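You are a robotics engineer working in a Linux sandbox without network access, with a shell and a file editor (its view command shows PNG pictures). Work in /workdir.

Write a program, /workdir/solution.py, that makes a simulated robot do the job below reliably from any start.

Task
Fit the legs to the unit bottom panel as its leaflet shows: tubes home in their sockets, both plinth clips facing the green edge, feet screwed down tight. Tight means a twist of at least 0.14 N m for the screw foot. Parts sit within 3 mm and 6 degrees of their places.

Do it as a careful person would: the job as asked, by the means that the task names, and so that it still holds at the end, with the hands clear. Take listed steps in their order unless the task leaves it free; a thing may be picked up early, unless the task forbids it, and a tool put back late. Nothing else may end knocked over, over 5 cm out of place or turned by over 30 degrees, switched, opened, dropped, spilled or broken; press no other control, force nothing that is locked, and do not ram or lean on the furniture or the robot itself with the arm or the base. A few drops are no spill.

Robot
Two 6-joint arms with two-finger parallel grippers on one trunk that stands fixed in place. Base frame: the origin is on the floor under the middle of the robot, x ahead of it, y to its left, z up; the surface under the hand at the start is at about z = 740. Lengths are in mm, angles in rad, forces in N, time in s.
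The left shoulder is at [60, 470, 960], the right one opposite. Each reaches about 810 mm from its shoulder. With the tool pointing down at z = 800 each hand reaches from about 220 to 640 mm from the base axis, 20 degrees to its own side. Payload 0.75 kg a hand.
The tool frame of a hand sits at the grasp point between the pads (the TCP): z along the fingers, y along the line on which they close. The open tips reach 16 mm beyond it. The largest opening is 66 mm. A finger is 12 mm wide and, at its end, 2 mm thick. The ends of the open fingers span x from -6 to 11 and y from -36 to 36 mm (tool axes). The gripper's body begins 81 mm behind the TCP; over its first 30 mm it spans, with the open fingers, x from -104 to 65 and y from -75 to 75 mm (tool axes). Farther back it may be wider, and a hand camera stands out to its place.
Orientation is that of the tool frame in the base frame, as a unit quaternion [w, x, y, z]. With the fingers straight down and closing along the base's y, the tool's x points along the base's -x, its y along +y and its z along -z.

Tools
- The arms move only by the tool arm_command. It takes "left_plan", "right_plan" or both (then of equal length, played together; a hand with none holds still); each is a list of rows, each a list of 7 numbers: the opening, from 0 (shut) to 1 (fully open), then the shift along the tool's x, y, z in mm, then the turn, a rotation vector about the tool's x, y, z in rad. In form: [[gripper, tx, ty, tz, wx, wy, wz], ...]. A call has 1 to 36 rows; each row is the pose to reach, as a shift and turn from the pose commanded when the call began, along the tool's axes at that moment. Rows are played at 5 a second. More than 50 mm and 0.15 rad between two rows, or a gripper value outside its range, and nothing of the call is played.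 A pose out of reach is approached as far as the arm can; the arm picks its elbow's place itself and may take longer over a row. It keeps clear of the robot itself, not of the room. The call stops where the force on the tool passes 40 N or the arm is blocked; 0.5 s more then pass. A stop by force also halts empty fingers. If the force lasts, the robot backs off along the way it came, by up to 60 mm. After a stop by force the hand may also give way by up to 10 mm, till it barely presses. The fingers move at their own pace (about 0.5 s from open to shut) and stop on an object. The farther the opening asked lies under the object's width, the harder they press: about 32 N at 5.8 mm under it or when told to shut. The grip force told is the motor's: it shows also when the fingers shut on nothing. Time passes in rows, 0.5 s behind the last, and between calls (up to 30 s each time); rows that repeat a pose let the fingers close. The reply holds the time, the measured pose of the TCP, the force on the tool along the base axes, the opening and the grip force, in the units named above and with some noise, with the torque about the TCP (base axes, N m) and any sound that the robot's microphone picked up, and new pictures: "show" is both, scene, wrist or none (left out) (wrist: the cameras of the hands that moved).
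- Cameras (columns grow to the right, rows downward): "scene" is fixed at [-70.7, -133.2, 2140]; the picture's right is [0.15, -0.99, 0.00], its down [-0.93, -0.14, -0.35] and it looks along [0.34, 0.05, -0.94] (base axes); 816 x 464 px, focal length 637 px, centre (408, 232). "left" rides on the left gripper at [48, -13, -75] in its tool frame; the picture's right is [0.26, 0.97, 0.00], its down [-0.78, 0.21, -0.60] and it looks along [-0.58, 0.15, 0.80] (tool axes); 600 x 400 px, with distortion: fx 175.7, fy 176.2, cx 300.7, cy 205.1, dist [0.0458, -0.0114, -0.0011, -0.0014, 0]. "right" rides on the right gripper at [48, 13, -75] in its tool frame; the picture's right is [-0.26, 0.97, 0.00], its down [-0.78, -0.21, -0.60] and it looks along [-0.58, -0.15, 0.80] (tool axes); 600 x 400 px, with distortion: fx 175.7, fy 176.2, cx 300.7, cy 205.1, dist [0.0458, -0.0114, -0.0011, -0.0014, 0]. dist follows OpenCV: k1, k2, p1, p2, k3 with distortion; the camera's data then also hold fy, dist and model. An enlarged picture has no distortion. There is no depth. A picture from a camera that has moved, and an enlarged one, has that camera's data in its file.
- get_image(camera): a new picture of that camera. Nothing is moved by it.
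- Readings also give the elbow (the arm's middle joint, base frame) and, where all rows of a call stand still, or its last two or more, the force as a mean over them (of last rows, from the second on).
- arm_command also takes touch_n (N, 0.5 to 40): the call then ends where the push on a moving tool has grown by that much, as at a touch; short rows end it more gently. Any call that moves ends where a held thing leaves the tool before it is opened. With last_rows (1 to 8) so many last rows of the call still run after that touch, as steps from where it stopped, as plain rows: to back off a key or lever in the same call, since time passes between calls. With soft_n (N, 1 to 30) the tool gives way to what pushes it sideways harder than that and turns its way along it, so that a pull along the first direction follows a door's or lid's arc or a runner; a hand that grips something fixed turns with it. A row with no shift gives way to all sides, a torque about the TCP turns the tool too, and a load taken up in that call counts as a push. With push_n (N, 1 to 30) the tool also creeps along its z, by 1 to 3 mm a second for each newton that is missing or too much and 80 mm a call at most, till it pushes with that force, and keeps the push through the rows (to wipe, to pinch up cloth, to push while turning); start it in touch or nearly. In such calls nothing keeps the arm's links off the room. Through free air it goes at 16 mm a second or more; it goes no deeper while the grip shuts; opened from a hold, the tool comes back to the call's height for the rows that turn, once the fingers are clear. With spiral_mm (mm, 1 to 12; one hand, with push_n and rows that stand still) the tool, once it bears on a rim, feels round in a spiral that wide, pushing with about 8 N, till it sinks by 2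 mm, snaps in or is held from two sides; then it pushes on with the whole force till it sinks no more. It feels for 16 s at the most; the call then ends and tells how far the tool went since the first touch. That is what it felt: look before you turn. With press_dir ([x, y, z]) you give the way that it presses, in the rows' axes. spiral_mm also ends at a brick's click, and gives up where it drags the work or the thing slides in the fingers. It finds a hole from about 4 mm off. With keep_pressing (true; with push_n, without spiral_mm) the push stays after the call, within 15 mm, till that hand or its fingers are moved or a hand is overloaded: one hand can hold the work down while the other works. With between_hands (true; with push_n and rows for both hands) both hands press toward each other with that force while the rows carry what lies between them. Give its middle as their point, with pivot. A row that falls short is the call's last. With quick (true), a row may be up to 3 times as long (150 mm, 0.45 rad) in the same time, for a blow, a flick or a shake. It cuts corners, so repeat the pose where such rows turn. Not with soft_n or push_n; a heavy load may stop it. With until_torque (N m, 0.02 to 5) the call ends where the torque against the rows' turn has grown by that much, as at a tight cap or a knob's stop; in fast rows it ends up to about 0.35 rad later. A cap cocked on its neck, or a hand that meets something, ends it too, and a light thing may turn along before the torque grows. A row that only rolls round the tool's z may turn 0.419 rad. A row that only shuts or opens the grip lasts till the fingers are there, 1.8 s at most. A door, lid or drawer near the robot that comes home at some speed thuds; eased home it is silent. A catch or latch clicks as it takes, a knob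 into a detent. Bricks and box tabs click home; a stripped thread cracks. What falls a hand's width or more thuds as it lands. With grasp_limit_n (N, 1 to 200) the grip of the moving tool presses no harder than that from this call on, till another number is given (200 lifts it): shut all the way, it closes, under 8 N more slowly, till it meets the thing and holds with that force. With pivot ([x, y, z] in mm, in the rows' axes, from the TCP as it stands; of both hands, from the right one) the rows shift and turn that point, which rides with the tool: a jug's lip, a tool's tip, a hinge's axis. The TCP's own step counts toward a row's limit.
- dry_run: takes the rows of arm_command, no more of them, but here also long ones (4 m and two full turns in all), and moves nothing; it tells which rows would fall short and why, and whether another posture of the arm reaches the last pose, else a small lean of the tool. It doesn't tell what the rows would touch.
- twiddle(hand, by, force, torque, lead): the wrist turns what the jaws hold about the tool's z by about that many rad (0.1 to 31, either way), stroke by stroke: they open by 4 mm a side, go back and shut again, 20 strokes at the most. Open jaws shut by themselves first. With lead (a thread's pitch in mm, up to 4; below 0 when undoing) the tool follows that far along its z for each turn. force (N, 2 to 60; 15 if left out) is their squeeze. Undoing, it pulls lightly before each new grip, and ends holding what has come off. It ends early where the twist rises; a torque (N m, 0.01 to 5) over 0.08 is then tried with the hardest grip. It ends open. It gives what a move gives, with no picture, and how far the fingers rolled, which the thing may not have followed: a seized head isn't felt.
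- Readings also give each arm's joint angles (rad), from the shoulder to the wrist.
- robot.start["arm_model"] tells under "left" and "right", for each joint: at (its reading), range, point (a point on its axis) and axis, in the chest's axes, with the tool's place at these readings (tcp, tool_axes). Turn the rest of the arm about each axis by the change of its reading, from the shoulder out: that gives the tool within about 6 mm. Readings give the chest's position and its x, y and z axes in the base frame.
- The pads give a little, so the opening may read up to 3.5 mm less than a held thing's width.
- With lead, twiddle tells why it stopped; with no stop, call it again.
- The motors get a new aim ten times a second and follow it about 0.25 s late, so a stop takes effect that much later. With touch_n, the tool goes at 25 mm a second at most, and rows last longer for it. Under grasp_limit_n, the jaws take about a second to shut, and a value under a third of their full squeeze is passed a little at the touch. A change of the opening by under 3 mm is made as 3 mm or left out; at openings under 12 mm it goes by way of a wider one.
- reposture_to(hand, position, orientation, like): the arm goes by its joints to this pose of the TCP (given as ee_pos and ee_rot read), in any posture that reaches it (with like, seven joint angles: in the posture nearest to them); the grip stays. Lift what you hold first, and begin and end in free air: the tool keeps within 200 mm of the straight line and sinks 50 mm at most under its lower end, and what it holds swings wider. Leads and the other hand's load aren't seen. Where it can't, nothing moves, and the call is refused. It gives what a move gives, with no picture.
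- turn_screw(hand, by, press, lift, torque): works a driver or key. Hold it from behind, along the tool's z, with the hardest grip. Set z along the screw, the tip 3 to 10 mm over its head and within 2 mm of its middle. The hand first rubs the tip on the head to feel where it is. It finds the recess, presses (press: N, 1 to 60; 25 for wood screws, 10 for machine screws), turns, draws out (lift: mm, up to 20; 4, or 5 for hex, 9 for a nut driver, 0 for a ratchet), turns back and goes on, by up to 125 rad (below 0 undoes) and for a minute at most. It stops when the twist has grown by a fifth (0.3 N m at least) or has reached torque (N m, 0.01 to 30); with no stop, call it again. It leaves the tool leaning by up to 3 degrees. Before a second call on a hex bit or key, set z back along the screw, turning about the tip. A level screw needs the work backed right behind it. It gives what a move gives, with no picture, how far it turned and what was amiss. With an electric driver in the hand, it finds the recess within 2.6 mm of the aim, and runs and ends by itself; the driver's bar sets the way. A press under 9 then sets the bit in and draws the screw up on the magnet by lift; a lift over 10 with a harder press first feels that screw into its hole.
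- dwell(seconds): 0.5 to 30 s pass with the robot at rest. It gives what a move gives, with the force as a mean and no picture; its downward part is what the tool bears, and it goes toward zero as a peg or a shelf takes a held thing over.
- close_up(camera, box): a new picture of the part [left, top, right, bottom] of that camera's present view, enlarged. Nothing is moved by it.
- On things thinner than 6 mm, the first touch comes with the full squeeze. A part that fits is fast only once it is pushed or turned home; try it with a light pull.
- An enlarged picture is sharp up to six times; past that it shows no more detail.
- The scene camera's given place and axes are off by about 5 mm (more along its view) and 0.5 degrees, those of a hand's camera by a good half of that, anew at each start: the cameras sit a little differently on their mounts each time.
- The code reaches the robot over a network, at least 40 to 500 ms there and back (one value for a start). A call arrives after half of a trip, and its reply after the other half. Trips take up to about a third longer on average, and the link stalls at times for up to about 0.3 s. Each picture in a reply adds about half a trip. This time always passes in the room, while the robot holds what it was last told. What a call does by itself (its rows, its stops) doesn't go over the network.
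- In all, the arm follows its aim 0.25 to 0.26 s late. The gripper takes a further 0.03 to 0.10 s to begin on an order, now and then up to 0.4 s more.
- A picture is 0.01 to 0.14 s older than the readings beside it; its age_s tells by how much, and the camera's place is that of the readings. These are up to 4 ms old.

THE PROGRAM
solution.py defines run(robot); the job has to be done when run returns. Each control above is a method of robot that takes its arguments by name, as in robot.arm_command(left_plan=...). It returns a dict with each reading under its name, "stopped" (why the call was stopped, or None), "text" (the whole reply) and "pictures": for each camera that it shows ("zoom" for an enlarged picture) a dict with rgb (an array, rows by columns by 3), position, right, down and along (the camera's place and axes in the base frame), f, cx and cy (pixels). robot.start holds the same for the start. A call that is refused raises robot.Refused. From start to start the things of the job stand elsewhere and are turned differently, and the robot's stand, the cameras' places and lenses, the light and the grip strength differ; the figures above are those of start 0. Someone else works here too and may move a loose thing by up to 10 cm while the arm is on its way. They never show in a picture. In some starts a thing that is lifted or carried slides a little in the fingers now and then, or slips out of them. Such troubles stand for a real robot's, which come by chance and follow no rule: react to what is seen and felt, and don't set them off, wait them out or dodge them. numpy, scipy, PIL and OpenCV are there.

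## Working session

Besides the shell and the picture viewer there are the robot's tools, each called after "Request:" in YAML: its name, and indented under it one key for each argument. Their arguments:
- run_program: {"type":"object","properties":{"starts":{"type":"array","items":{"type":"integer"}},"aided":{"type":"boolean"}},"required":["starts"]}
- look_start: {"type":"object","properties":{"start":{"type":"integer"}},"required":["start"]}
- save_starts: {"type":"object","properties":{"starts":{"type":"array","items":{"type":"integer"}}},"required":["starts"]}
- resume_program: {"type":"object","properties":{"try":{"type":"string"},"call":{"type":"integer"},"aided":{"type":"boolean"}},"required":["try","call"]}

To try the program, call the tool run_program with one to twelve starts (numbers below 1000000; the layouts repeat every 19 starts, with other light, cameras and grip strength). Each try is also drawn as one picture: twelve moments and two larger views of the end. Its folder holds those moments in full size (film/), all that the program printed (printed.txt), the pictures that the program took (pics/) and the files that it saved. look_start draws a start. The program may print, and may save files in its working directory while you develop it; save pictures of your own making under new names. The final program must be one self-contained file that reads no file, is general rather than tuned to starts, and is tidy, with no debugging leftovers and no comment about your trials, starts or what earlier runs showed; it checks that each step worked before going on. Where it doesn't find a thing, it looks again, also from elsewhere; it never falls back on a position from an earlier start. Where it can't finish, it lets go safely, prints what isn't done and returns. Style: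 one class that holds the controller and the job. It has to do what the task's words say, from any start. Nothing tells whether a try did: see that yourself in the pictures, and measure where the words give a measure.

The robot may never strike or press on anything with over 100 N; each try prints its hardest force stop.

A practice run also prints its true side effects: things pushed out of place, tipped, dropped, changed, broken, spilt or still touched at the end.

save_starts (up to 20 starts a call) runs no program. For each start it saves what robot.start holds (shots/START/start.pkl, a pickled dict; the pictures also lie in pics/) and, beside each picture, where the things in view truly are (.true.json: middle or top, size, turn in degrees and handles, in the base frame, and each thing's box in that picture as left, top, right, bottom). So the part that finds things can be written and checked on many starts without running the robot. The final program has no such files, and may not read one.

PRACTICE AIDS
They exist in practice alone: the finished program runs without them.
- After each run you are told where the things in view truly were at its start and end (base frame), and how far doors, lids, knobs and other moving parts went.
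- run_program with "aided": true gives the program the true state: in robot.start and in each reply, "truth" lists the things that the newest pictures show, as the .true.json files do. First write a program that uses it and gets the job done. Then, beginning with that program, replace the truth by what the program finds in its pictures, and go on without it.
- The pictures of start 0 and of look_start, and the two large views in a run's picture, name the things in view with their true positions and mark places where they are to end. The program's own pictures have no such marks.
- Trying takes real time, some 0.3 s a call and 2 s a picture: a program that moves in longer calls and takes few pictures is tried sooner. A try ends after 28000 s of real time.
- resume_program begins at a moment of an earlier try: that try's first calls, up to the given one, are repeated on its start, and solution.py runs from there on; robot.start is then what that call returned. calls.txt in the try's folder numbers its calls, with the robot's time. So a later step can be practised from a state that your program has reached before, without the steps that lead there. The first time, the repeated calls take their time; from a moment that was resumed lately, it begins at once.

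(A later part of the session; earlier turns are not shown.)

```bash
cd /workdir && cat src/35_search.py src/40_arm.py src/45_plan.py
```

```text
def pixel_owners(view, things, stride=4):
    """For a coarse grid of pixels, the number of the thing that is seen there: -1 for none, -2 for a finger."""
    u, v = np.meshgrid(*(np.arange(0, n, stride) + stride / 2 for n in view.size))
    lens = np.array([[view.f[0], 0, view.centre[0]], [0, view.f[1], view.centre[1]], [0, 0, 1]])
    xy = cv2.undistortPoints(np.c_[u.ravel(), v.ravel()][:, None], lens, view.dist)[:, 0]
    rays = unit(np.c_[xy, np.ones(len(xy))]) @ view.T[:3, :3].T
    owner = cast(things + view.screens, view.T[:3, 3], rays)[2]
    return np.where(owner >= len(things), -2, owner).reshape(u.shape)


def full_size(view, coarse):
    return cv2.resize(coarse.astype(np.float32), tuple(int(n) for n in view.size))


def values_at(view, image, free, poses, points):
    """An image's values at points of a thing in many poses, and whether each of them is in plain sight."""
    world = points @ poses[:, :3, :3].transpose(0, 2, 1) + poses[:, None, :3, 3]
    pixels = project(view, world)
    both = np.dstack([image, free]).astype(np.float32)
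    values = np.concatenate([sample(both, pixels[k:k + 30000]) for k in range(0, len(poses), 30000)])
    return values[..., 0], (values[..., 1] > 0.9) & in_picture(view, pixels)


def grid_about(T, spans, strides):
    """Poses round T, shifted in x and y and turned about z."""
    x, y, yaw = (a.ravel() for a in np.meshgrid(*(np.arange(-(n // d), n // d + 1) * d for n, d in zip(spans, strides))))
    poses = np.tile(np.eye(4), (len(x), 1, 1))
    poses[:, :3, :3] = Rotation.from_rotvec(np.outer(yaw * DEG, UP)).as_matrix()
    poses[:, 0, 3], poses[:, 1, 3] = x, y
    return T @ poses


def border_pairs(outline, z, width, spacing):
    """Pairs of points just inside and just outside a level outline."""
    return np.array([[[*(a + (b - a) * s - k * width * n), z] for k in (1, -1)]
                     for a, b, n in zip(outline, np.roll(outline, -1, 0), sides(outline)[0])
                     for count in [max(1, round(np.linalg.norm(b - a) / spacing))]
                     for s in (np.arange(count) + 0.5) / count])


def best_match(views, images, poses, pairs):
    """The pose at which the images are most often higher at the first point of a pair than at the second,
    and the number of pairs that speak for it."""
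    score = np.zeros(len(poses))
    for view, image in zip(views, images):
        free = full_size(view, pixel_owners(view, []) == -1)
        values, seen = values_at(view, image, free, poses, pairs.reshape(-1, 3))
        score += (np.tanh(values[:, ::2] - values[:, 1::2]) * seen[:, ::2] * seen[:, 1::2]).sum(1)
    return poses[score.argmax()], score.max()


def log_colours(view, blur):
    """Brightness, blueness and redness as logarithms, so that their steps do not depend on the exposure."""
    r, g, b = np.log(cv2.GaussianBlur(view.rgb, (0, 0), blur) + 0.04).transpose(2, 0, 1)
    return (r + g + b) / 3, b - (r + g) / 2, r - g


def guess_panel(view):
    """Where four dark sockets on a white sheet are likeliest, and how likely, from 0 to 1."""
    pairs = np.vstack([border_pairs(rectangle(x - 29, x + 29, y - 29, y + 29), 6, 11, 60)[:, ::-1] for x, y in SOCKETS])
    image = [log_colours(view, 1.5)[0] / 1.2]
    T = best_match([view], image, grid_about(shift(450, 0, PANEL_Z), (220, 300, 90), (12, 12, 6)), pairs)[0]
    pairs = np.vstack([border_pairs(rectangle(x - 30, x + 30, y - 30, y + 30), 6, 6, 20)[:, ::-1] for x, y in SOCKETS])
    T, score = best_match([view], image, grid_about(T, (18, 18, 9), (3, 3, 1.5)), pairs)
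    return T, score / len(pairs)


def green_edge_lead(view, panel):
    """How much greener the edge at the panel's -x is than the one at its +x, summed over what is in sight."""
    free, lead = full_size(view, pixel_owners(view, []) == -1), 0.0
    pairs = np.array([[[-100, y, 0], [-121, y, 0]] for y in range(-60, 61, 10)], float)
    for sign in (1, -1):
        values, seen = values_at(view, log_colours(view, 0.7)[2], free, panel[None], pairs.reshape(-1, 3) * [sign, 1, 1])
        lead += sign * ((values[0, ::2] - values[0, 1::2] - 0.08) * seen[0, ::2] * seen[0, 1::2]).sum()
    return lead


def find_board(views, near):
    """The reddish board on the green table, with its two racks."""
    colours = [log_colours(view, 1.0) for view in views]
    reds, T = [c[2] / 0.12 for c in colours], shift(*near[:2], BOARD_Z)
    for spans, strides, width in (((120, 120, 20), (12, 12, 2), 12), ((12, 12, 2), (2, 2, 0.5), 4)):
        T = best_match(views, reds, grid_about(T, spans, strides), border_pairs(BOARD[0].outline, -4, width, 60))[0]
    racks = np.vstack([border_pairs(rack.outline, rack.z1, 5, 40) for rack in BOARD[1:]])
    return best_match(views, [c[0] / 0.3 for c in colours], np.array([T, T @ upright([0, 0, 0], np.pi)]), racks)[0]


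def find_leaflet(views, board):
    """The white sheet that leans back behind the board."""
    images, T = [log_colours(view, 1.0)[0] / 0.4 for view in views], shift(board[0, 3] + 230, board[1, 3], TABLE_Z)
    for spans, strides, width in (((84, 240, 27), (12, 16, 3), 12), ((15, 15, 3), (3, 3, 0.75), 4)):
        pairs = border_pairs(rectangle(0, 302, -210, 210), 0, width, 50)
        T = best_match(views, images, grid_about(T, spans, strides), moved(pose(rot([0, LEAFLET_LEAN - 90 * DEG, 0])), pairs))[0]
    return T @ pose(rot([0, LEAFLET_LEAN, 0]))


def search_images(view, known, cue):
    """Brightness and warmth, each with the pixels that no known thing hides, and where small spots stand out
    by a cue: the weights of brightness and blueness, and the greatest width in pixels."""
    free = cv2.erode(full_size(view, pixel_owners(view, known) == -1), np.ones((3, 3)))
    light, blue, _ = log_colours(view, 1.2)
    image = np.where(free > 0.9, cue[0] * light + cue[1] * blue, 9).astype(np.float32)
    spots = cv2.morphologyEx(image, cv2.MORPH_TOPHAT, np.ones((cue[2], cue[2]))).clip(0, 1) * (free > 0.9)
    return Record(tones=np.dstack([light, -1.6 * blue, free]), free=free, spots=cv2.GaussianBlur(spots, (0, 0), 6))


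def support(view, tones, shape, poses):
    """For each of many like poses, how much of a shape's edges a picture bears out, and how much it shows."""
    T = poses[len(poses) // 2]
    edges = visible_edges(Record(**{**vars(view), "screens": []}), shape, T, (), 7.0, -150)
    if len(edges.points) < 5:
        return np.zeros((2, len(poses)))
    pixels = project(view, edges.points @ poses[:, :3, :3].transpose(0, 2, 1) + poses[:, None, :3, 3])
    normal = 2 * edge_frames(view, edges, T)[1]
    a, b = sample(tones, pixels + normal), sample(tones, pixels - normal)
    seen = (np.minimum(a[..., 2], b[..., 2]) > 0.9) & in_picture(view, pixels)
    trust = np.minimum(1, np.linalg.norm(edges.change, axis=1) / 0.25)
    agreed = np.tanh(((a - b)[..., :2] * unit(edges.change)).sum(2) / 0.25)
    return np.array([agreed * seen, seen]) @ trust / trust.sum()


def nearness(view, points):
    """A weight for what a view tells about points, which falls with the size of its pixels there."""
    return np.minimum(1, 2.1 * view.f[0] / np.linalg.norm(points - view.T[:3, 3], axis=-1)) ** 3


def sweep(views, images, shape, spots, turns):
    """The best score and pose of a shape at each spot of a square grid, over some turns and all views."""
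    side = round(len(spots) ** 0.5)
    best, poses = np.zeros(len(spots)), np.tile(np.eye(4), (len(spots), 1, 1))
    for turn in turns:
        tried = np.tile(turn, (len(spots), 1, 1))
        tried[:, :3, 3] += spots
        total, weight = 0.0, 0.5
        for view, image in zip(views, images):
            agreed, seen = nearness(view, spots.mean(0)) * support(view, image.tones, shape, tried)
            total = total + (agreed + cv2.dilate(agreed.reshape(side, side), np.ones((3, 3))).ravel()) / 2
            weight = weight + seen
        better = total / weight > best
        best[better], poses[better] = (total / weight)[better], tried[better]
    return best, poses


def level_doubt(kind, T, mm, yaw, height=1.5):
    """The covariance, in its own frame, of a part that may be shifted and turned on what it lies on."""
    return carried_doubt(kind, inverse(T) @ shift(*moved(T, kind.middle)), [mm, mm, height, 0.02, 0.02, yaw])


def carried_doubt(kind, frame, deviations):
    """The covariance of a part's pose from deviations in another frame. A round part is not let spin."""
    A = adjoint(frame) * deviations
    A[5] *= len(kind.spins) == 1
    return A @ A.T + 1e-8 * np.eye(6)

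# ---------------------------------------------------------------- an arm's kinematics

MOVING_JOINTS = [0, 1, 3, 4, 5, 6]
DROOP = np.array([0, 0.002, 0.0024, 0.02, 0.01, 0])  # rad for each N m of the arm's weight
FRICTION = np.array([0.0055, 0.013, 0.0095, 0.004, 0.005, 0.006])  # half of each joint's dead band, rad
JOINT_SETS = (np.arange(1, 64)[:, None] >> np.arange(6)) & 1


def make_arm(start, name):
    """An arm's lengths and limits. Its angles are counted as the right arm counts them."""
    model = start["arm_model"][name]
    points = np.array(model["point"])[MOVING_JOINTS]
    sign = np.where([1, 0, 0, 1, 0, 1], np.sign(model["axis"][0][2]), 1.0)
    at = np.array(model["at"])[MOVING_JOINTS] * sign
    upper = points[2] - points[1]
    arm = Record(name=name, sign=sign, shoulder=points[1] + start["chest position"],
                 upper=np.linalg.norm(upper), bend=np.arctan2(upper @ flat(at[0]), upper[2]) - at[1],
                 fore=np.linalg.norm(points[4] - points[2]), hand=np.linalg.norm(model["tcp"] - points[4]),
                 limits=np.sort(np.array(model["range"])[MOVING_JOINTS] * sign[:, None], 1), q=at)
    arm.mount = inverse(chain(arm, at)[0]) @ make_view(start["pictures"][name]).told
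    return arm


def chain(arm, q):
    """The tool's pose at these angles, and a point on each joint's axis with that axis."""
    R1 = rot(UP * q[0])
    elbow = arm.shoulder + arm.upper * R1 @ [np.sin(q[1] + arm.bend), 0, np.cos(q[1] + arm.bend)]
    R4 = R1 @ rot([0, q[1] + q[2], 0]) @ rot(UP * q[3])
    wrist = elbow + arm.fore * R4[:, 2]
    R6 = R4 @ rot([0, q[4], 0]) @ rot(UP * q[5])
    return (pose(R6, wrist + arm.hand * R6[:, 2]), np.array([arm.shoulder, arm.shoulder, elbow, wrist, wrist, wrist]),
            np.array([UP, R1[:, 1], R1[:, 1], R4[:, 2], R4[:, 1], R6[:, 2]]))


def jacobian(arm, q, point):
    _, points, axes = chain(arm, q)
    return np.vstack([np.cross(axes, point - points).T, axes.T])


def angles_for(arm, T):
    """Joint angles for one or many tool poses, and the reach that is left over (mm)."""
    R = T[..., :3, :3]
    w = T[..., :3, 3] - arm.hand * R[..., 2] - arm.shoulder
    q1, span = np.arctan2(w[..., 1], w[..., 0]), np.linalg.norm(w, axis=-1)
    d = np.clip(span, 20, arm.upper + arm.fore - 0.01)
    rise = np.arctan2(np.hypot(w[..., 0], w[..., 1]), w[..., 2])
    upper = rise - np.arccos((arm.upper ** 2 + d ** 2 - arm.fore ** 2) / (2 * arm.upper * d))
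    fore = rise + np.arccos((arm.fore ** 2 + d ** 2 - arm.upper ** 2) / (2 * arm.fore * d))
    c, s, cf, sf = np.cos(q1), np.sin(q1), np.cos(fore), np.sin(fore)
    rows = np.stack([np.stack([c * cf, s * cf, -sf], -1), np.stack([-s, c, 0 * c], -1),
                     np.stack([c * sf, s * sf, cf], -1)], -2)
    W = rows @ R
    q = [q1, upper - arm.bend, fore - upper + arm.bend, np.arctan2(W[..., 1, 2], W[..., 0, 2]),
         np.arccos(np.clip(W[..., 2, 2], -1, 1)), np.arctan2(W[..., 2, 1], -W[..., 2, 0])]
    return np.stack(q, -1), arm.upper + arm.fore - span


def weight_torques(arm, q):
    """Roughly what the arm's own weight asks of each joint, in N m."""
    T, points, axes = chain(arm, q)
    masses = [(1.2, (points[1] + points[2]) / 2, 2), (1.2, (points[2] + points[4]) / 2, 3),
              (0.9, (points[4] + T[:3, 3]) / 2, 5)]
    return sum(kg * (np.cross(at - points, -0.0098 * UP) * axes).sum(1) * (np.arange(6) < carried)
               for kg, at, carried in masses)



# ---------------------------------------------------------------- room for the hand, and ways to hold a part

def bulk(shape, T=np.eye(4)):
    """The solids of a shape at a pose, as boxes and cylinders to keep clear of."""
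    blocks = []
    for s in shape:
        low, high = np.r_[s.outline.min(0), s.z0], np.r_[s.outline.max(0), s.z1]
        blocks.append(Record(T=T @ shift(*(low + high) / 2), half=(high - low) / 2, radius=s.radius or 0.0))
    return blocks


def distances(block, points):
    """How far points are from a block; below 0 inside it."""
    d = np.abs((points - block.T[:3, 3]) @ block.T[:3, :3]) - block.half
    return outside(outside(d[..., 0] + block.radius, d[..., 1] + block.radius) - block.radius, d[..., 2])


def outside(a, b):
    return np.hypot(np.maximum(a, 0), np.maximum(b, 0)) + np.minimum(np.maximum(a, b), 0)


def spaced(a, b, spacing):
    return np.linspace(a, b, int(np.ceil(np.max(np.abs(np.subtract(b, a))) / spacing)) + 1)


def loft(sections, spacing):
    """Points on the skin of a body that is given by its sections (z, x0, x1, y0, y1)."""
    levels = [sections[0]] + [s for a, b in zip(sections, sections[1:]) for s in spaced(a, b, spacing)[1:]]
    return np.array([[x, y, z] for k, (z, x0, x1, y0, y1) in enumerate(levels)
                     for x in spaced(x0, x1, spacing) for y in spaced(y0, y1, spacing)
                     if k == 0 or x in (x0, x1) or y in (y0, y1)])


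def patch_of(points, needs, side=0):
    """Points that need so much room; those of a finger move to their side with the opening."""
    middle = (points.min(0) + points.max(0)) / 2
    return Record(points=points, needs=needs, side=side, middle=middle,
                  size=(np.linalg.norm(points - middle, axis=1) + needs).max())


def hand_skin(spacing, growth):
    """The fingers, rail, camera, bracket and wrist. The room needed grows with the distance from the tips."""
    finger = loft([(16, -6, 6, 0, 3), (0, -10, 10, 0, 8), (-34, -19, 19, 0, 20), (-54, -30, 30, 0, 27)], spacing / 2)
    body = [(-81, -111, -30, 30, 75), (-62, -100, 35, 65, 36), (-95, -140, -104, -50, 35), (-135, -230, -40, 40, 40)]
    return ([patch_of(finger * [1, side, 1], 1.5 + growth * (16 - finger[:, 2]), side) for side in (-1, 1)]
            + [patch_of(loft([(z, x0, x1, -y, y) for z in (z0, z1)], spacing), 9.0) for z0, z1, x0, x1, y in body])


HAND = hand_skin(24.0, 0.07)


def room_left(skin, poses, blocks, opening=66.0):
    """For each pose and block, by how much the skin keeps clearer of it than it needs to (30 mm at most)."""
    room = np.full((len(poses), len(blocks)), 30.0)
    for patch in skin:
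        origins = poses[:, :3, 3] + poses[:, :3, 1] * np.reshape(opening, (-1, 1)) * patch.side / 2
        middles = poses[:, :3, :3] @ patch.middle + origins
        for k, block in enumerate(blocks):
            near = np.flatnonzero(distances(block, middles) < patch.size + room[:, k])
            if len(near):
                points = patch.points @ poses[near, :3, :3].transpose(0, 2, 1) + origins[near, None]
                room[near, k] = np.minimum(room[near, k], (distances(block, points) - patch.needs).min(1))
    return room


def strain(arm, poses):
    """A cost for how awkward each tool pose is for the arm; infinite where it is out of the question."""
    q, reach = angles_for(arm, poses)
    spare = np.minimum(q - arm.limits[:, 0], arm.limits[:, 1] - q).min(-1)
    lean = np.arccos(np.clip(-poses[..., 2, 2], -1, 1))
    possible = (reach > 15) & (spare > 6 * DEG) & (q[..., 4] > 16 * DEG) & (np.abs(q[..., 3]) < 125 * DEG)
    cost = (4 * np.exp(-np.maximum(reach - 15, 0) / 20) + 4 * np.exp((16 * DEG - q[..., 4]) / (10 * DEG))
            + 3 * np.exp(-np.maximum(spare, 0) / (10 * DEG)) + 3 * (lean / (45 * DEG)) ** 2
            + 0.15 * (q[..., 3] ** 2 + q[..., 5] ** 2))
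    return np.where(possible & (lean < 62 * DEG), cost, np.inf)


def pose_costs(arm, poses, opening, blocks, rise, squeeze=2.5):
    """The costs of tool poses with level jaws that are come to from so far straight above."""
    every, opening = poses.reshape(-1, 4, 4), np.broadcast_to(opening, poses.shape[:-2]).ravel()
    cost = np.full(len(every), np.inf)
    down = np.flatnonzero((every[:, 2, 2] < -0.45) & (np.abs(every[:, 2, 1]) < 0.3))
    cost[down] = np.maximum(strain(arm, every[down]), strain(arm, shift(z=rise) @ every[down]))
    left = np.flatnonzero(np.isfinite(cost))
    if len(left):
        room = room_left(HAND, every[left], blocks, opening[left])
        cost[left] += np.where(room.min(1) > -squeeze, (4 * np.exp(-room / 5) + 8 * np.maximum(-room, 0)).sum(1), np.inf)
    return cost.reshape(poses.shape[:-2])


def hold(at, heading, lean, depth, width):
    """A grasp (the tool's pose in the part's frame) with the pads' middle so far short of a point."""
    return Record(T=shift(*at) @ pose(attitude(heading * DEG, lean * DEG)) @ shift(z=-depth), lean=lean * DEG,
                  width=width)


def resting(corners, tilt, period, rarity):
    """A way to lie: the pose on z = 0 with the middle over the origin, the turns about the upright
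    that look different, and how much better than usual such a match has to be."""
    R = rot([0, tilt * DEG, 0])
    middle = R @ (corners.min(0) + corners.max(0)) / 2
    return Record(T=pose(R, [-middle[0], -middle[1], -(corners @ R[2]).min()]), rarity=rarity,
                  yaws=np.arange(0, period, 15) * DEG)


def make_kind(name, count, shape, hull, seat, stroke, spins, rests, holds):
    """A kind of part: it is fitted by a stroke down to a seat over the panel's face, looks alike at so many
    spins about its axis, and may lie about in the given turns. Holds that would touch it elsewhere are left out."""
    grasps, skin = np.array([h.T for h in holds]), hand_skin(6.0, 0.0)
    room = [room_left(skin, grasps, bulk(hull), [h.width + play for h in holds]).min(1) for play in (5, LEAST_PLAY)]
    holds = [h for h, free in zip(holds, np.min(room, 0) > 0) if free]
    corners = np.array([[*xy, z] for s in hull for xy in s.outline[::len(s.outline) // 8 or 1]
                        for z in spaced(s.z0, s.z1, 30)])
    return Record(name=name, count=count, shape=shape, hull=hull, seat=seat, stroke=stroke, corners=corners,
                  middle=(corners.min(0) + corners.max(0)) / 2, holds=holds, grasps=np.array([h.T for h in holds]),
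                  openings=np.array([h.width + LEAST_PLAY for h in holds]),
                  spins=np.array([upright([0, 0, 0], k * 2 * np.pi / spins) for k in range(spins)]),
                  rests=[resting(corners, *rest) for rest in rests])


MOVE_COST = 14.0
FULL_OPENING = 66.0
SAFE_HEIGHT = 865.0  # over any loose part
LEAST_PLAY = 10.0  # by how much the jaws open wider than a part, in tight places
LEANS = [0, *(k * a for a in (10, 20, 30, 40, 50, 60, 75, 90, 105, 120, 130, 140) for k in (1, -1))]
TUBES = make_kind("tube", 4, TUBE, [cylinder(TUBE_RADIUS, 0, TUBE_LENGTH, BLACK, BLACK)], SOCKET_FLOOR, 22.0, 24,
                  [(0, 1, 0.0), (90, 180, 0.05)],
                  [hold((0, 0, z), 0, lean, 6, 34.0) for lean in LEANS
                   for z in ((74, 48) if abs(lean) < 70 else (48, 28, 12))])
CLIPS = make_kind("clip", 2, CLIP, CLIP[:2] + [cylinder(RING_RADIUS, 0, RING_HEIGHT, WHITE, WHITE)], COLLAR_TOP, 74.0, 1,
                  [(0, 360, 0.0), (-90, 360, 0.05), (166, 360, 0.12)],
                  [hold((0, 0, 13), side + heading, lean, 8, 43.0) for side in (0, 180)
                   for heading in (0, -12, 12, -24, 24) for lean in LEANS]
                  + [hold((1.65 - PLATE_FACE, 0, 28), heading, lean, 10, 3.3) for heading in (90, -90)
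                     for lean in LEANS[:7]])
FEET = make_kind("foot", 4, FOOT, FOOT, THREAD_START, 14.0, 24,
                 [(0, 1, 0.0), (180, 1, 0.08), (90, 360, 0.12), (61, 360, 0.12)],
                 [hold((0, 0, z), 0, lean, 8, 52.0) for lean in LEANS
                  for z in ((39, 42) if abs(lean) < 70 else (37,))])
TUBES.outline, CLIPS.outline, FEET.outline = ROUND_TUBE, CLIP, FOOT
TUBES.probes, CLIPS.probes, FEET.probes = (20, 60), (16, 36), (20, 42)
TUBES.cue, CLIPS.cue, FEET.cue = (-1.0, 0.0, 45), (1.0, 1.5, 11), (0.0, 4.0, 55)
SURE_MATCH, FAIR_MATCH = 0.45, 0.3
PRESENT, ABSENT = 0.5, 0.35  # shares of a part's edges that a picture bears out
KINDS = (TUBES, FEET, CLIPS)
OUTLOOKS = [(-70, 230, 200, 0, 0), (70, 300, 220, 0, 5), (0, 300, 240, -90, 0), (20, 100, 185, -45, 15)]
MORE_OUTLOOKS = [(-110, 60, 220, -90, 0), (-90, 400, 240, 0, 0), (60, 440, 240, -90, 0), (110, 170, 200, -20, 15)]
SLIDE = np.array([2.5, 2.0, 2.5, 0.025, 0.07, 0.03])  # how a part may have moved in the fingers, in the tool frame
LOOK_DISTANCE = 85.0
ATTEMPTS = 9
TURNING_GRIP, TIGHT_TWIST, HEX_PLAY = 47.0, 0.25, 4 * DEG
```

```bash
cd /workdir && cat src/50_control.py src/55_travel.py src/60_route.py
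```

```text
class Trouble(Exception):
    """A step did not work out."""


class LegFitter:
    """Drives both arms and fits the legs.

    The motors' readings are a few degrees off, so a Kalman filter learns each arm's joint offsets and
    camera mount from every sight of the panel. All poses are true poses in the frame so found.
    """

    OFFSETS, MOUNT, SAG, LOCAL = slice(0, 6), slice(6, 12), slice(12, 18), slice(18, 24)
    SCENE, PANEL, RISE = slice(48, 54), slice(54, 57), 57
    LOCAL_ERROR = np.array([0.6] * 3 + [0.003] * 3)

    def __init__(self, robot):
        self.robot = robot
        self.arms = [make_arm(robot.start, name) for name in ("left", "right")]
        for k, arm in enumerate(self.arms):
            arm.states = slice(24 * k, 24 * k + 24)
            arm.held, arm.grip, arm.lag, arm.way, arm.friction = None, 1.0, np.zeros(6), np.zeros(6), FRICTION
            arm.side = 1 - 2 * k
            arm.sent = chain(arm, arm.q)[0]
        own = np.r_[0.015, 0.012, 0.012, 0.03, 0.03, 0.03, [2.5] * 3, [0.005] * 3,
                    1e-5, 0.001, 0.002, 0.003, 0.003, 1e-5, self.LOCAL_ERROR]
        self.state = np.zeros(58)
        self.doubt = np.diag(np.r_[own, own, 5, 5, 10, [0.01] * 3, 22, 22, 0.17, 3] ** 2)
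        self.panel, self.board, self.leaflet, self.parts = None, None, None, []
        self.last_seen, self.phantoms = self.arms[0].shoulder, []
        self.note(robot.start)

    # ------------------------------------------------------------ where the hands truly are

    def note(self, reply):
        """Takes in the readings of a reply."""
        self.reply = reply
        for arm in self.arms:
            q = np.array(reply[arm.name + "_joint angles"])[MOVING_JOINTS] * arm.sign
            before, now = chain(arm, arm.q)[0], chain(arm, q)[0]
            J = jacobian(arm, q, now[:3, 3])[:3]
            arm.q = q + J.T @ np.linalg.solve(J @ J.T + 5e4 * np.eye(3), reply[arm.name + "_ee_pos"] - now[:3, 3])
            arm.opening, arm.force = reply[arm.name + "_opening"], np.array(reply[arm.name + "_force"])
            arm.torque = np.array(reply[arm.name + "_wrist_torque"])
            distance, angle = apart(before, now)
            kept = np.exp(-distance / 150 - angle / 0.8)
            k = np.arange(58)[arm.states][self.LOCAL]
            self.state[k] *= kept
            self.doubt[k] *= kept
            self.doubt[:, k] *= kept
            self.doubt[k, k] += (1 - kept ** 2) * self.LOCAL_ERROR ** 2

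    def tool(self, arm, q=None):
        q, own = arm.q if q is None else q, self.state[arm.states]
        true_angles = q + own[self.OFFSETS] + own[self.SAG] * weight_torques(arm, q)
        return shift(z=self.state[self.RISE]) @ chain(arm, true_angles)[0] @ step(own[self.LOCAL])

    def mount(self, arm):
        return arm.mount @ step(self.state[arm.states][self.MOUNT])

    def motor_angles(self, arm, T):
        """The readings at which the tool truly has the pose T."""
        own = self.state[arm.states]
        q, _ = angles_for(arm, shift(z=-self.state[self.RISE]) @ T @ inverse(step(own[self.LOCAL])))
        return q - own[self.OFFSETS] - own[self.SAG] * weight_torques(arm, q)

    def in_hand(self, arm):
        """The held part's pose in the tool frame. It is kept relative to the camera that saw it."""
        return self.mount(arm) @ arm.held.from_camera

    # ------------------------------------------------------------ pictures

    def view_of(self, picture, arm=None):
        view = make_view(picture)
        view.arm = arm
        if arm is not None:
            view.q, view.opening = arm.q, arm.opening
        return self.placed(view)

    def placed(self, view):
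        """Gives a view the camera pose that is now believed."""
        if view.arm is None:
            view.T = shift(z=self.state[self.RISE]) @ view.told @ step(self.state[self.SCENE])
        else:
            tool = self.tool(view.arm, view.q)
            view.T = tool @ self.mount(view.arm)
            view.screens = [(FINGERS[k], tool @ shift(y=k * view.opening / 2)) for k in (-1, 1)]
        return view

    def picture(self, arm=None):
        """A new view from an arm's camera, or from the scene camera."""
        name = arm.name if arm else "scene"
        return self.view_of(self.robot.get_image(camera=name)["pictures"][name], arm)

    def close_up(self, view, points):
        """An enlarged view of these points, or None where they are out of the picture."""
        pixels = project(view, np.asarray(points))
        low, high = np.maximum(pixels.min(0) - 4, 0), np.minimum(pixels.max(0) + 4, view.size)
        if (high - low).min() < 8:
            return None
        box = [int(v) for v in (*low, *high)]
        reply = self.robot.close_up(camera=view.arm.name if view.arm else "scene", box=box)
        return self.view_of(reply["pictures"]["zoom"], view.arm)

    def panel_influence(self, view):
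        """How each state shifts the panel, as a twist in its own frame, in this view."""
        H = np.zeros((6, 58))
        H[2, self.RISE] = 1
        if view.arm is None:
            H[:, self.SCENE] = adjoint(view.T)
        else:
            J = jacobian(view.arm, view.q, np.zeros(3))
            H[:, view.arm.states] = np.hstack([J, adjoint(view.T), J * weight_torques(view.arm, view.q),
                                               adjoint(self.tool(view.arm, view.q))])
        H = -adjoint(inverse(self.panel)) @ H
        H[[0, 1, 5], self.PANEL] = np.eye(3)
        return H

    def sight_panel(self, views):
        """Fits the panel in views from one place and corrects the filter. Tells whether it was seen."""
        eye = moved(inverse(self.panel), views[0].T[:3, 3])
        if eye[2] < 0.4 * (np.hypot(*eye[:2]) - 130):
            return False
        H = self.panel_influence(views[0])
        spread = H @ self.doubt @ H.T + np.diag([0.1] * 3 + [3e-4] * 3) ** 2
        best = locate(views, PLAIN_PANEL if self.board is None else PANEL, self.panel, spread, self.part_shapes(), 2.7)
        if best.share < 0.7 or best.seen < 70:
            return False
        change = self.doubt @ H.T @ np.linalg.solve(spread, twist_of(inverse(self.panel) @ best.T))
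        gain = best.information @ np.linalg.inv(np.eye(6) + spread @ best.information)
        self.doubt -= self.doubt @ H.T @ gain @ H @ self.doubt
        self.doubt = (self.doubt + self.doubt.T) / 2
        self.state += change
        self.panel = self.panel @ upright([*change[self.PANEL][:2], 0], change[self.PANEL][2])
        for view in views:
            self.placed(view)
        return True

    def doubt_panel(self, mm, angle):
        """Allows for the panel having been pushed."""
        self.doubt[self.PANEL, self.PANEL] += np.diag([mm, mm, angle]) ** 2

    # ------------------------------------------------------------ moving

    def play(self, arm, poses, grip=None, **options):
        """Sends commanded tool poses as rows, in as many calls as it takes. Tells whether none was stopped."""
        arm.grip = arm.grip if grip is None else grip
        rows, last = [], arm.sent
        for T in poses:
            change = twist_of(inverse(last) @ T)
            most = 0.41 if np.abs(change[:5]).max() < 1e-6 else 0.147
            count = int(max(np.linalg.norm(change[:3]) / 49, np.linalg.norm(change[3:]) / most)) + 1
            rows += [between(last, T, (k + 1) / count) for k in range(count)]
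            last = T
        while rows:
            plan = [twist_of(inverse(arm.sent) @ T) for T in rows[:36]]
            plan = plan[:next((k for k, row in enumerate(plan) if np.linalg.norm(row[3:]) > 2.7), 36)]
            self.note(self.robot.arm_command(**{arm.name + "_plan": [[arm.grip, *row.tolist()] for row in plan]},
                                             **options))
            arm.sent, rows = rows[len(plan) - 1], rows[len(plan):]
            if self.reply["stopped"]:
                arm.sent, arm.way = chain(arm, arm.q)[0], np.zeros(6)
                return False
        return True

    def trailing(self, arm, q):
        """How far each joint rests from its command, through weight and friction."""
        return arm.lag + DROOP * weight_torques(arm, q) - arm.way * arm.friction

    def learn_trailing(self, arm, gain):
        """Corrects the model of droop and friction by where the arm came to rest in free air."""
        surprise = gain * (arm.q - angles_for(arm, arm.sent)[0] - self.trailing(arm, arm.q))
        friction = np.clip(arm.friction - 0.3 * surprise * arm.way, 0.6 * FRICTION, 1.4 * FRICTION)
        arm.lag = arm.lag + surprise + arm.way * (friction - arm.friction)
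        arm.friction = friction

    def follow(self, arm, angles, grip=None, **options):
        """Takes the motors through a list of angles, a row for each, allowing for friction."""
        poses, before = [], arm.q
        for q in angles:
            arm.way = np.clip(arm.way + (q - before) / 0.001, -1, 1)
            poses.append(chain(arm, q - self.trailing(arm, q))[0])
            before = q
        return self.play(arm, poses, grip, **options)

    def line(self, arm, T, speed=200.0, grip=None, free=True, **options):
        """Takes the tool along a straight line to a true pose, easing off at the end."""
        start = self.tool(arm)
        distance, angle = apart(start, T)
        count = int(max(distance * 5 / speed, angle / 0.12)) + 1
        shares = [*(np.arange(1, count) / count), 1 - 0.25 / count, 1]
        done = self.follow(arm, [self.motor_angles(arm, between(start, T, s)) for s in shares], grip, **options)
        if done and free:
            self.learn_trailing(arm, 0.4)
        return done

    def nudge(self, arm, T, point, height_weight=0.4):
        """One small step toward a pose, by those joints alone that help more than their friction harms."""
        now = self.tool(arm)
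        at = moved(now, point)
        weights = np.array([1, 1, height_weight, 45, 45, 35])
        miss = np.r_[moved(T, point) - at, rotvec(T[:3, :3] @ now[:3, :3].T)] * weights
        J = jacobian(arm, arm.q, at) * weights[:, None]
        used = J * JOINT_SETS[:, None]
        changes = np.linalg.solve(used.transpose(0, 2, 1) @ used + 25 * np.eye(6), (miss @ used)[..., None])[..., 0]
        slack = JOINT_SETS * (0.12 * np.abs(np.sign(changes) - arm.way) * arm.friction + 2e-4)
        best = (((changes @ J.T - miss) ** 2).sum(1) + slack ** 2 @ (J ** 2).sum(0)).argmin()
        self.learn_trailing(arm, 1.0)
        arm.way = np.where(JOINT_SETS[best], np.sign(changes[best]), arm.way)
        q = arm.q + changes[best]
        return self.play(arm, [chain(arm, q - self.trailing(arm, q))[0]])

    def settle(self, arm, T, level=0.5, height=2.0, point=(0, 0, 0), tries=6):
        """Brings a point of the tool to within so many mm of where it is at the pose T."""
        for attempt in range(tries + 1):
            now = self.tool(arm)
            miss = moved(T, point) - moved(now, point)
            if np.hypot(*miss[:2]) < level and abs(miss[2]) < height and apart(now, T)[1] < 0.02:
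                return True
            if attempt == tries or not self.nudge(arm, T, point):
                return False

    def take_posture(self, arm, T):
        """Goes to a pose by the joints, which also makes the commanded pose known again."""
        q = self.motor_angles(arm, T)
        goal = chain(arm, q)[0]
        x, y, z, w = Rotation.from_matrix(goal[:3, :3]).as_quat()
        self.note(self.robot.reposture_to(hand=arm.name, position=goal[:3, 3].tolist(), orientation=[w, x, y, z],
                                          like=np.insert(q * arm.sign, 2, 0).tolist()))
        arm.sent, arm.way = goal, np.zeros(6)

    def set_opening(self, arm, opening):
        if abs(opening / FULL_OPENING - arm.grip) > 0.01:
            self.play(arm, [arm.sent], opening / FULL_OPENING)

    def raised(self, arm, T, height, inward=0.0):
        """A pose so much higher and nearer to the shoulder, and nearer still where the arm needs that."""
        toward = unit((arm.shoulder - moved(T, [0, 0, -arm.hand])) * [1, 1, 0])
        poses = np.array([shift(*(UP * height + toward * d)) @ T for d in inward + np.arange(0, 240, 3)])
        q, reach = angles_for(arm, poses)
        return poses[((reach > 12) & (q[:, 4] < arm.limits[4, 1] - 0.08)).argmax()]

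    def skin_of(self, arm):
        """The hand's skin with what it holds."""
        return HAND + ([patch_of(moved(self.in_hand(arm), arm.held.part.kind.corners), 5.0)] if arm.held else [])

    def way_over(self, arm, T, ceiling, inward):
        """Motor angles along the legs of a way: up till all is over a ceiling, across, and down to T."""
        points = np.vstack([patch.points for patch in self.skin_of(arm)])

        def lack(pose_):
            return max(0.0, ceiling - moved(pose_, points)[:, 2].min())
        up, down = ([q] + [self.motor_angles(arm, self.raised(arm, end, h)) for h in spaced(0, lack(end), 30)[1:]]
                    for q, end in ((arm.q, self.tool(arm)), (self.motor_angles(arm, T), T)))
        A, B, across = self.tool(arm, up[-1]), self.tool(arm, down[-1]), [up[-1]]
        for share in np.arange(1, 6) / 6:
            q = up[-1] + (down[-1] - up[-1]) * share
            on = self.tool(arm, q)
            if ceiling < SAFE_HEIGHT:
                on[:3, 3] = between(A, B, share)[:3, 3]
            q[:3] = self.motor_angles(arm, self.raised(arm, on, lack(on), inward * np.sin(np.pi * share)))[:3]
            across.append(q)
        return [np.array(leg) for leg in (up, across + [down[-1]], down[::-1]) if len(leg) > 1]

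    def paced(self, arm, leg, pace):
        """The rows for a leg of a way, gentle at both ends; at a pace of 1 the arm goes as fast as it may."""
        poses = [chain(arm, q)[0] for q in leg]
        along = np.cumsum([0] + [np.max(np.divide(apart(A, B), (44, 0.135))) / pace + 1e-6 for A, B in zip(poses, poses[1:])])
        k = np.arange(int(along[-1] + 2.6))
        shares = np.cumsum(np.minimum(1, 0.4 * np.minimum(k + 1, len(k) - k)))
        return np.transpose([np.interp(shares / shares[-1] * along[-1], along, joint) for joint in leg.T])

    def travel(self, arm, T, pace=1.0):
        """Takes the hand to a pose by the lowest way that is clear. A long way leads over all that may stand about."""
        skin, blocks, now = self.skin_of(arm), self.obstacles(), self.tool(arm)
        ways = [(SAFE_HEIGHT + h, inward, 8) for h, inward in ((0, 0), (25, 0), (55, 0), (55, 70), (95, 70), (120, 160))]
        if gap(now[:3, 3], T[:3, 3]) < 130 and apart(now, T)[1] < 0.6:
            ways = [(ceiling, 0, 0) for ceiling in (0, 790, 815, 840)] + ways
        options = []
        for ceiling, inward, margin in ways:
            legs = self.way_over(arm, T, ceiling, inward)
            poses = np.array([self.tool(arm, q) for q in [arm.q] + [q for leg in legs for q in self.paced(arm, leg, 0.4)]])
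            room = room_left(skin, poses, blocks, arm.opening)
            options.append(((np.minimum(room[[0, -1]].min(0), margin) - room.min(0)).max(), legs))
            if options[-1][0] < 1:
                break
        lack, legs = min(options, key=lambda option: option[0])
        if lack > 14:
            raise Trouble("no clear way")
        if not self.follow(arm, [q for leg in legs for q in self.paced(arm, leg, pace)] + [legs[-1][-1]]):
            raise Trouble("stopped on the way: " + self.reply["stopped"])
        self.learn_trailing(arm, 0.4)

    def rise(self, arm, height, speed=100.0):
        if not self.line(arm, self.raised(arm, self.tool(arm), height), speed):
            raise Trouble("stopped on the way up: " + self.reply["stopped"])

    def home(self, arm):
        return pose(attitude(0, 0), [280, 500 * arm.side, 1020])

    def make_way_for(self, arm):
        """Parks the other arm, or both."""
        for other in self.arms:
            if other is not arm and apart(self.tool(other), self.home(other))[0] > 80:
                self.travel(other, self.home(other))

    # ------------------------------------------------------------ planning

    def where(self, part):
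        """A part's pose. That of a part on a socket is kept relative to the panel."""
        return part.T if part.socket is None else self.panel @ part.T

    def obstacles(self, without=None):
        blocks = bulk(SURROUNDINGS) + ([] if self.panel is None else bulk(PANEL, self.panel))
        if self.board is not None:
            blocks += bulk(BOARD, self.board) + bulk(LEAFLET, self.leaflet)
        return blocks + [b for part in self.parts if part is not without for b in bulk(part.kind.hull, self.where(part))]

    def hold_costs(self, kind, places, blocks, rise=30.0):
        """Costs by place, arm, grasp and spin about the part's axis."""
        poses = np.array(places)[:, None, None] @ kind.spins @ kind.grasps[:, None]
        return np.stack([pose_costs(arm, poses, kind.openings[:, None], blocks, rise) for arm in self.arms], 1)

    def socket_costs(self, kind, socket):
        """Costs by arm and grasp of fitting a part. A hexagon may need any of 60 degrees of spin."""
        seat = self.panel @ shift(*SOCKETS[socket], kind.seat)
        costs = self.hold_costs(kind, [seat], self.obstacles(), kind.stroke + 20)[0]
        if kind is TUBES:
            costs = np.max([np.roll(costs, k, 2) for k in range(5)], 0)
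            costs += [[np.exp(3 - h.lean / (7 * DEG)) if h.lean > 0 and h.T[2, 3] > 60 else np.inf] for h in kind.holds]
        return costs.min(2)

    def spare_places(self, kind, rests):
        """Free places on the panel and the board where a part can be put down in between."""
        spots = [self.panel @ shift(x, y) for x in (-90, -45, 0, 45, 90) for y in (-35, 0, 35)]
        spots += [self.board @ shift(x, k * y) for x in (-110, -40, 30, 100) for y in (210, 290, 370) for k in (-1, 1)]
        blocks, places = self.obstacles(), []
        for spot in spots:
            higher = [b for b in blocks if b.T[2, 3] + b.half[2] > spot[2, 3] + 3]
            for rest in (rest.T for rest in rests):
                round_about = len(kind.spins) > 1 and abs(rest[2, 2]) > 0.99
                turned = np.array([spot @ upright([0, 0, 0], k * 20 * DEG) @ rest for k in range(1 if round_about else 18)])
                places += list(turned[room_left([patch_of(kind.corners, 12.0)], turned, higher).min(1) > 0])
        return places

    def urgencies(self, loose, at_hand):
        """A part on its way goes first; then a fallen one, while the panel has room, or one that hems it in."""
        places = [self.where(part) for part in loose]
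        urgency = np.array([2 if part.moves else int(T[2, 2] < 0.9) for part, T in zip(loose, places)]) * at_hand
        for k in np.flatnonzero(~at_hand):
            urgency[[gap(places[k][:3, 3], T[:3, 3]) < 130 for T in places] & at_hand & (urgency == 0)] = 1
        return urgency

    def plan_move(self, kind, socket):
        """The first move on the cheapest way of any loose part to a socket. Where no hand can do it in one
        go, the part is put down and taken anew."""
        loose = [part for part in self.parts if part.kind is kind and not part.done]
        if not loose:
            return None
        taking = np.array([self.hold_costs(kind, [self.where(part)], self.obstacles(part))[0].min(2) + part.failures
                           for part in loose])
        options, places = self.socket_costs(kind, socket)[None], [None]
        urgency = self.urgencies(loose, taking.min((1, 2)) < MOVE_COST)
        for rests in ([], kind.rests[:1], kind.rests[1:2]):
            spare = self.spare_places(kind, rests)
            if spare:
                options, places = np.vstack([options, self.hold_costs(kind, spare, self.obstacles()).min(3)]), places + spare
            onward = np.r_[0, np.full(len(places) - 1, np.inf)]
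            for _ in range(3):
                best = (options + onward[:, None, None]).min(0)
                onward[1:] = (options[1:] + best).min((1, 2)) + MOVE_COST
            total = taking[:, None] + options + onward[:, None, None]
            if total[urgency == urgency.max()].min() < (1.2 if not rests else 4) * MOVE_COST:
                break
        if not np.isfinite(total.min()):
            return None
        which = (total.min((1, 2, 3)) - 10 * MOVE_COST * urgency).argmin()
        stop, arm, grasp = np.unravel_index(total[which].argmin(), total.shape[1:])
        return Record(part=loose[which], arm=self.arms[arm], hold=kind.holds[grasp], index=(arm, grasp),
                      cost=total[which].min(), socket=None if stop else socket, T=places[stop])

    def part_on(self, socket, kind):
        return next((part for part in self.parts if part.socket == socket and part.kind is kind), None)
```

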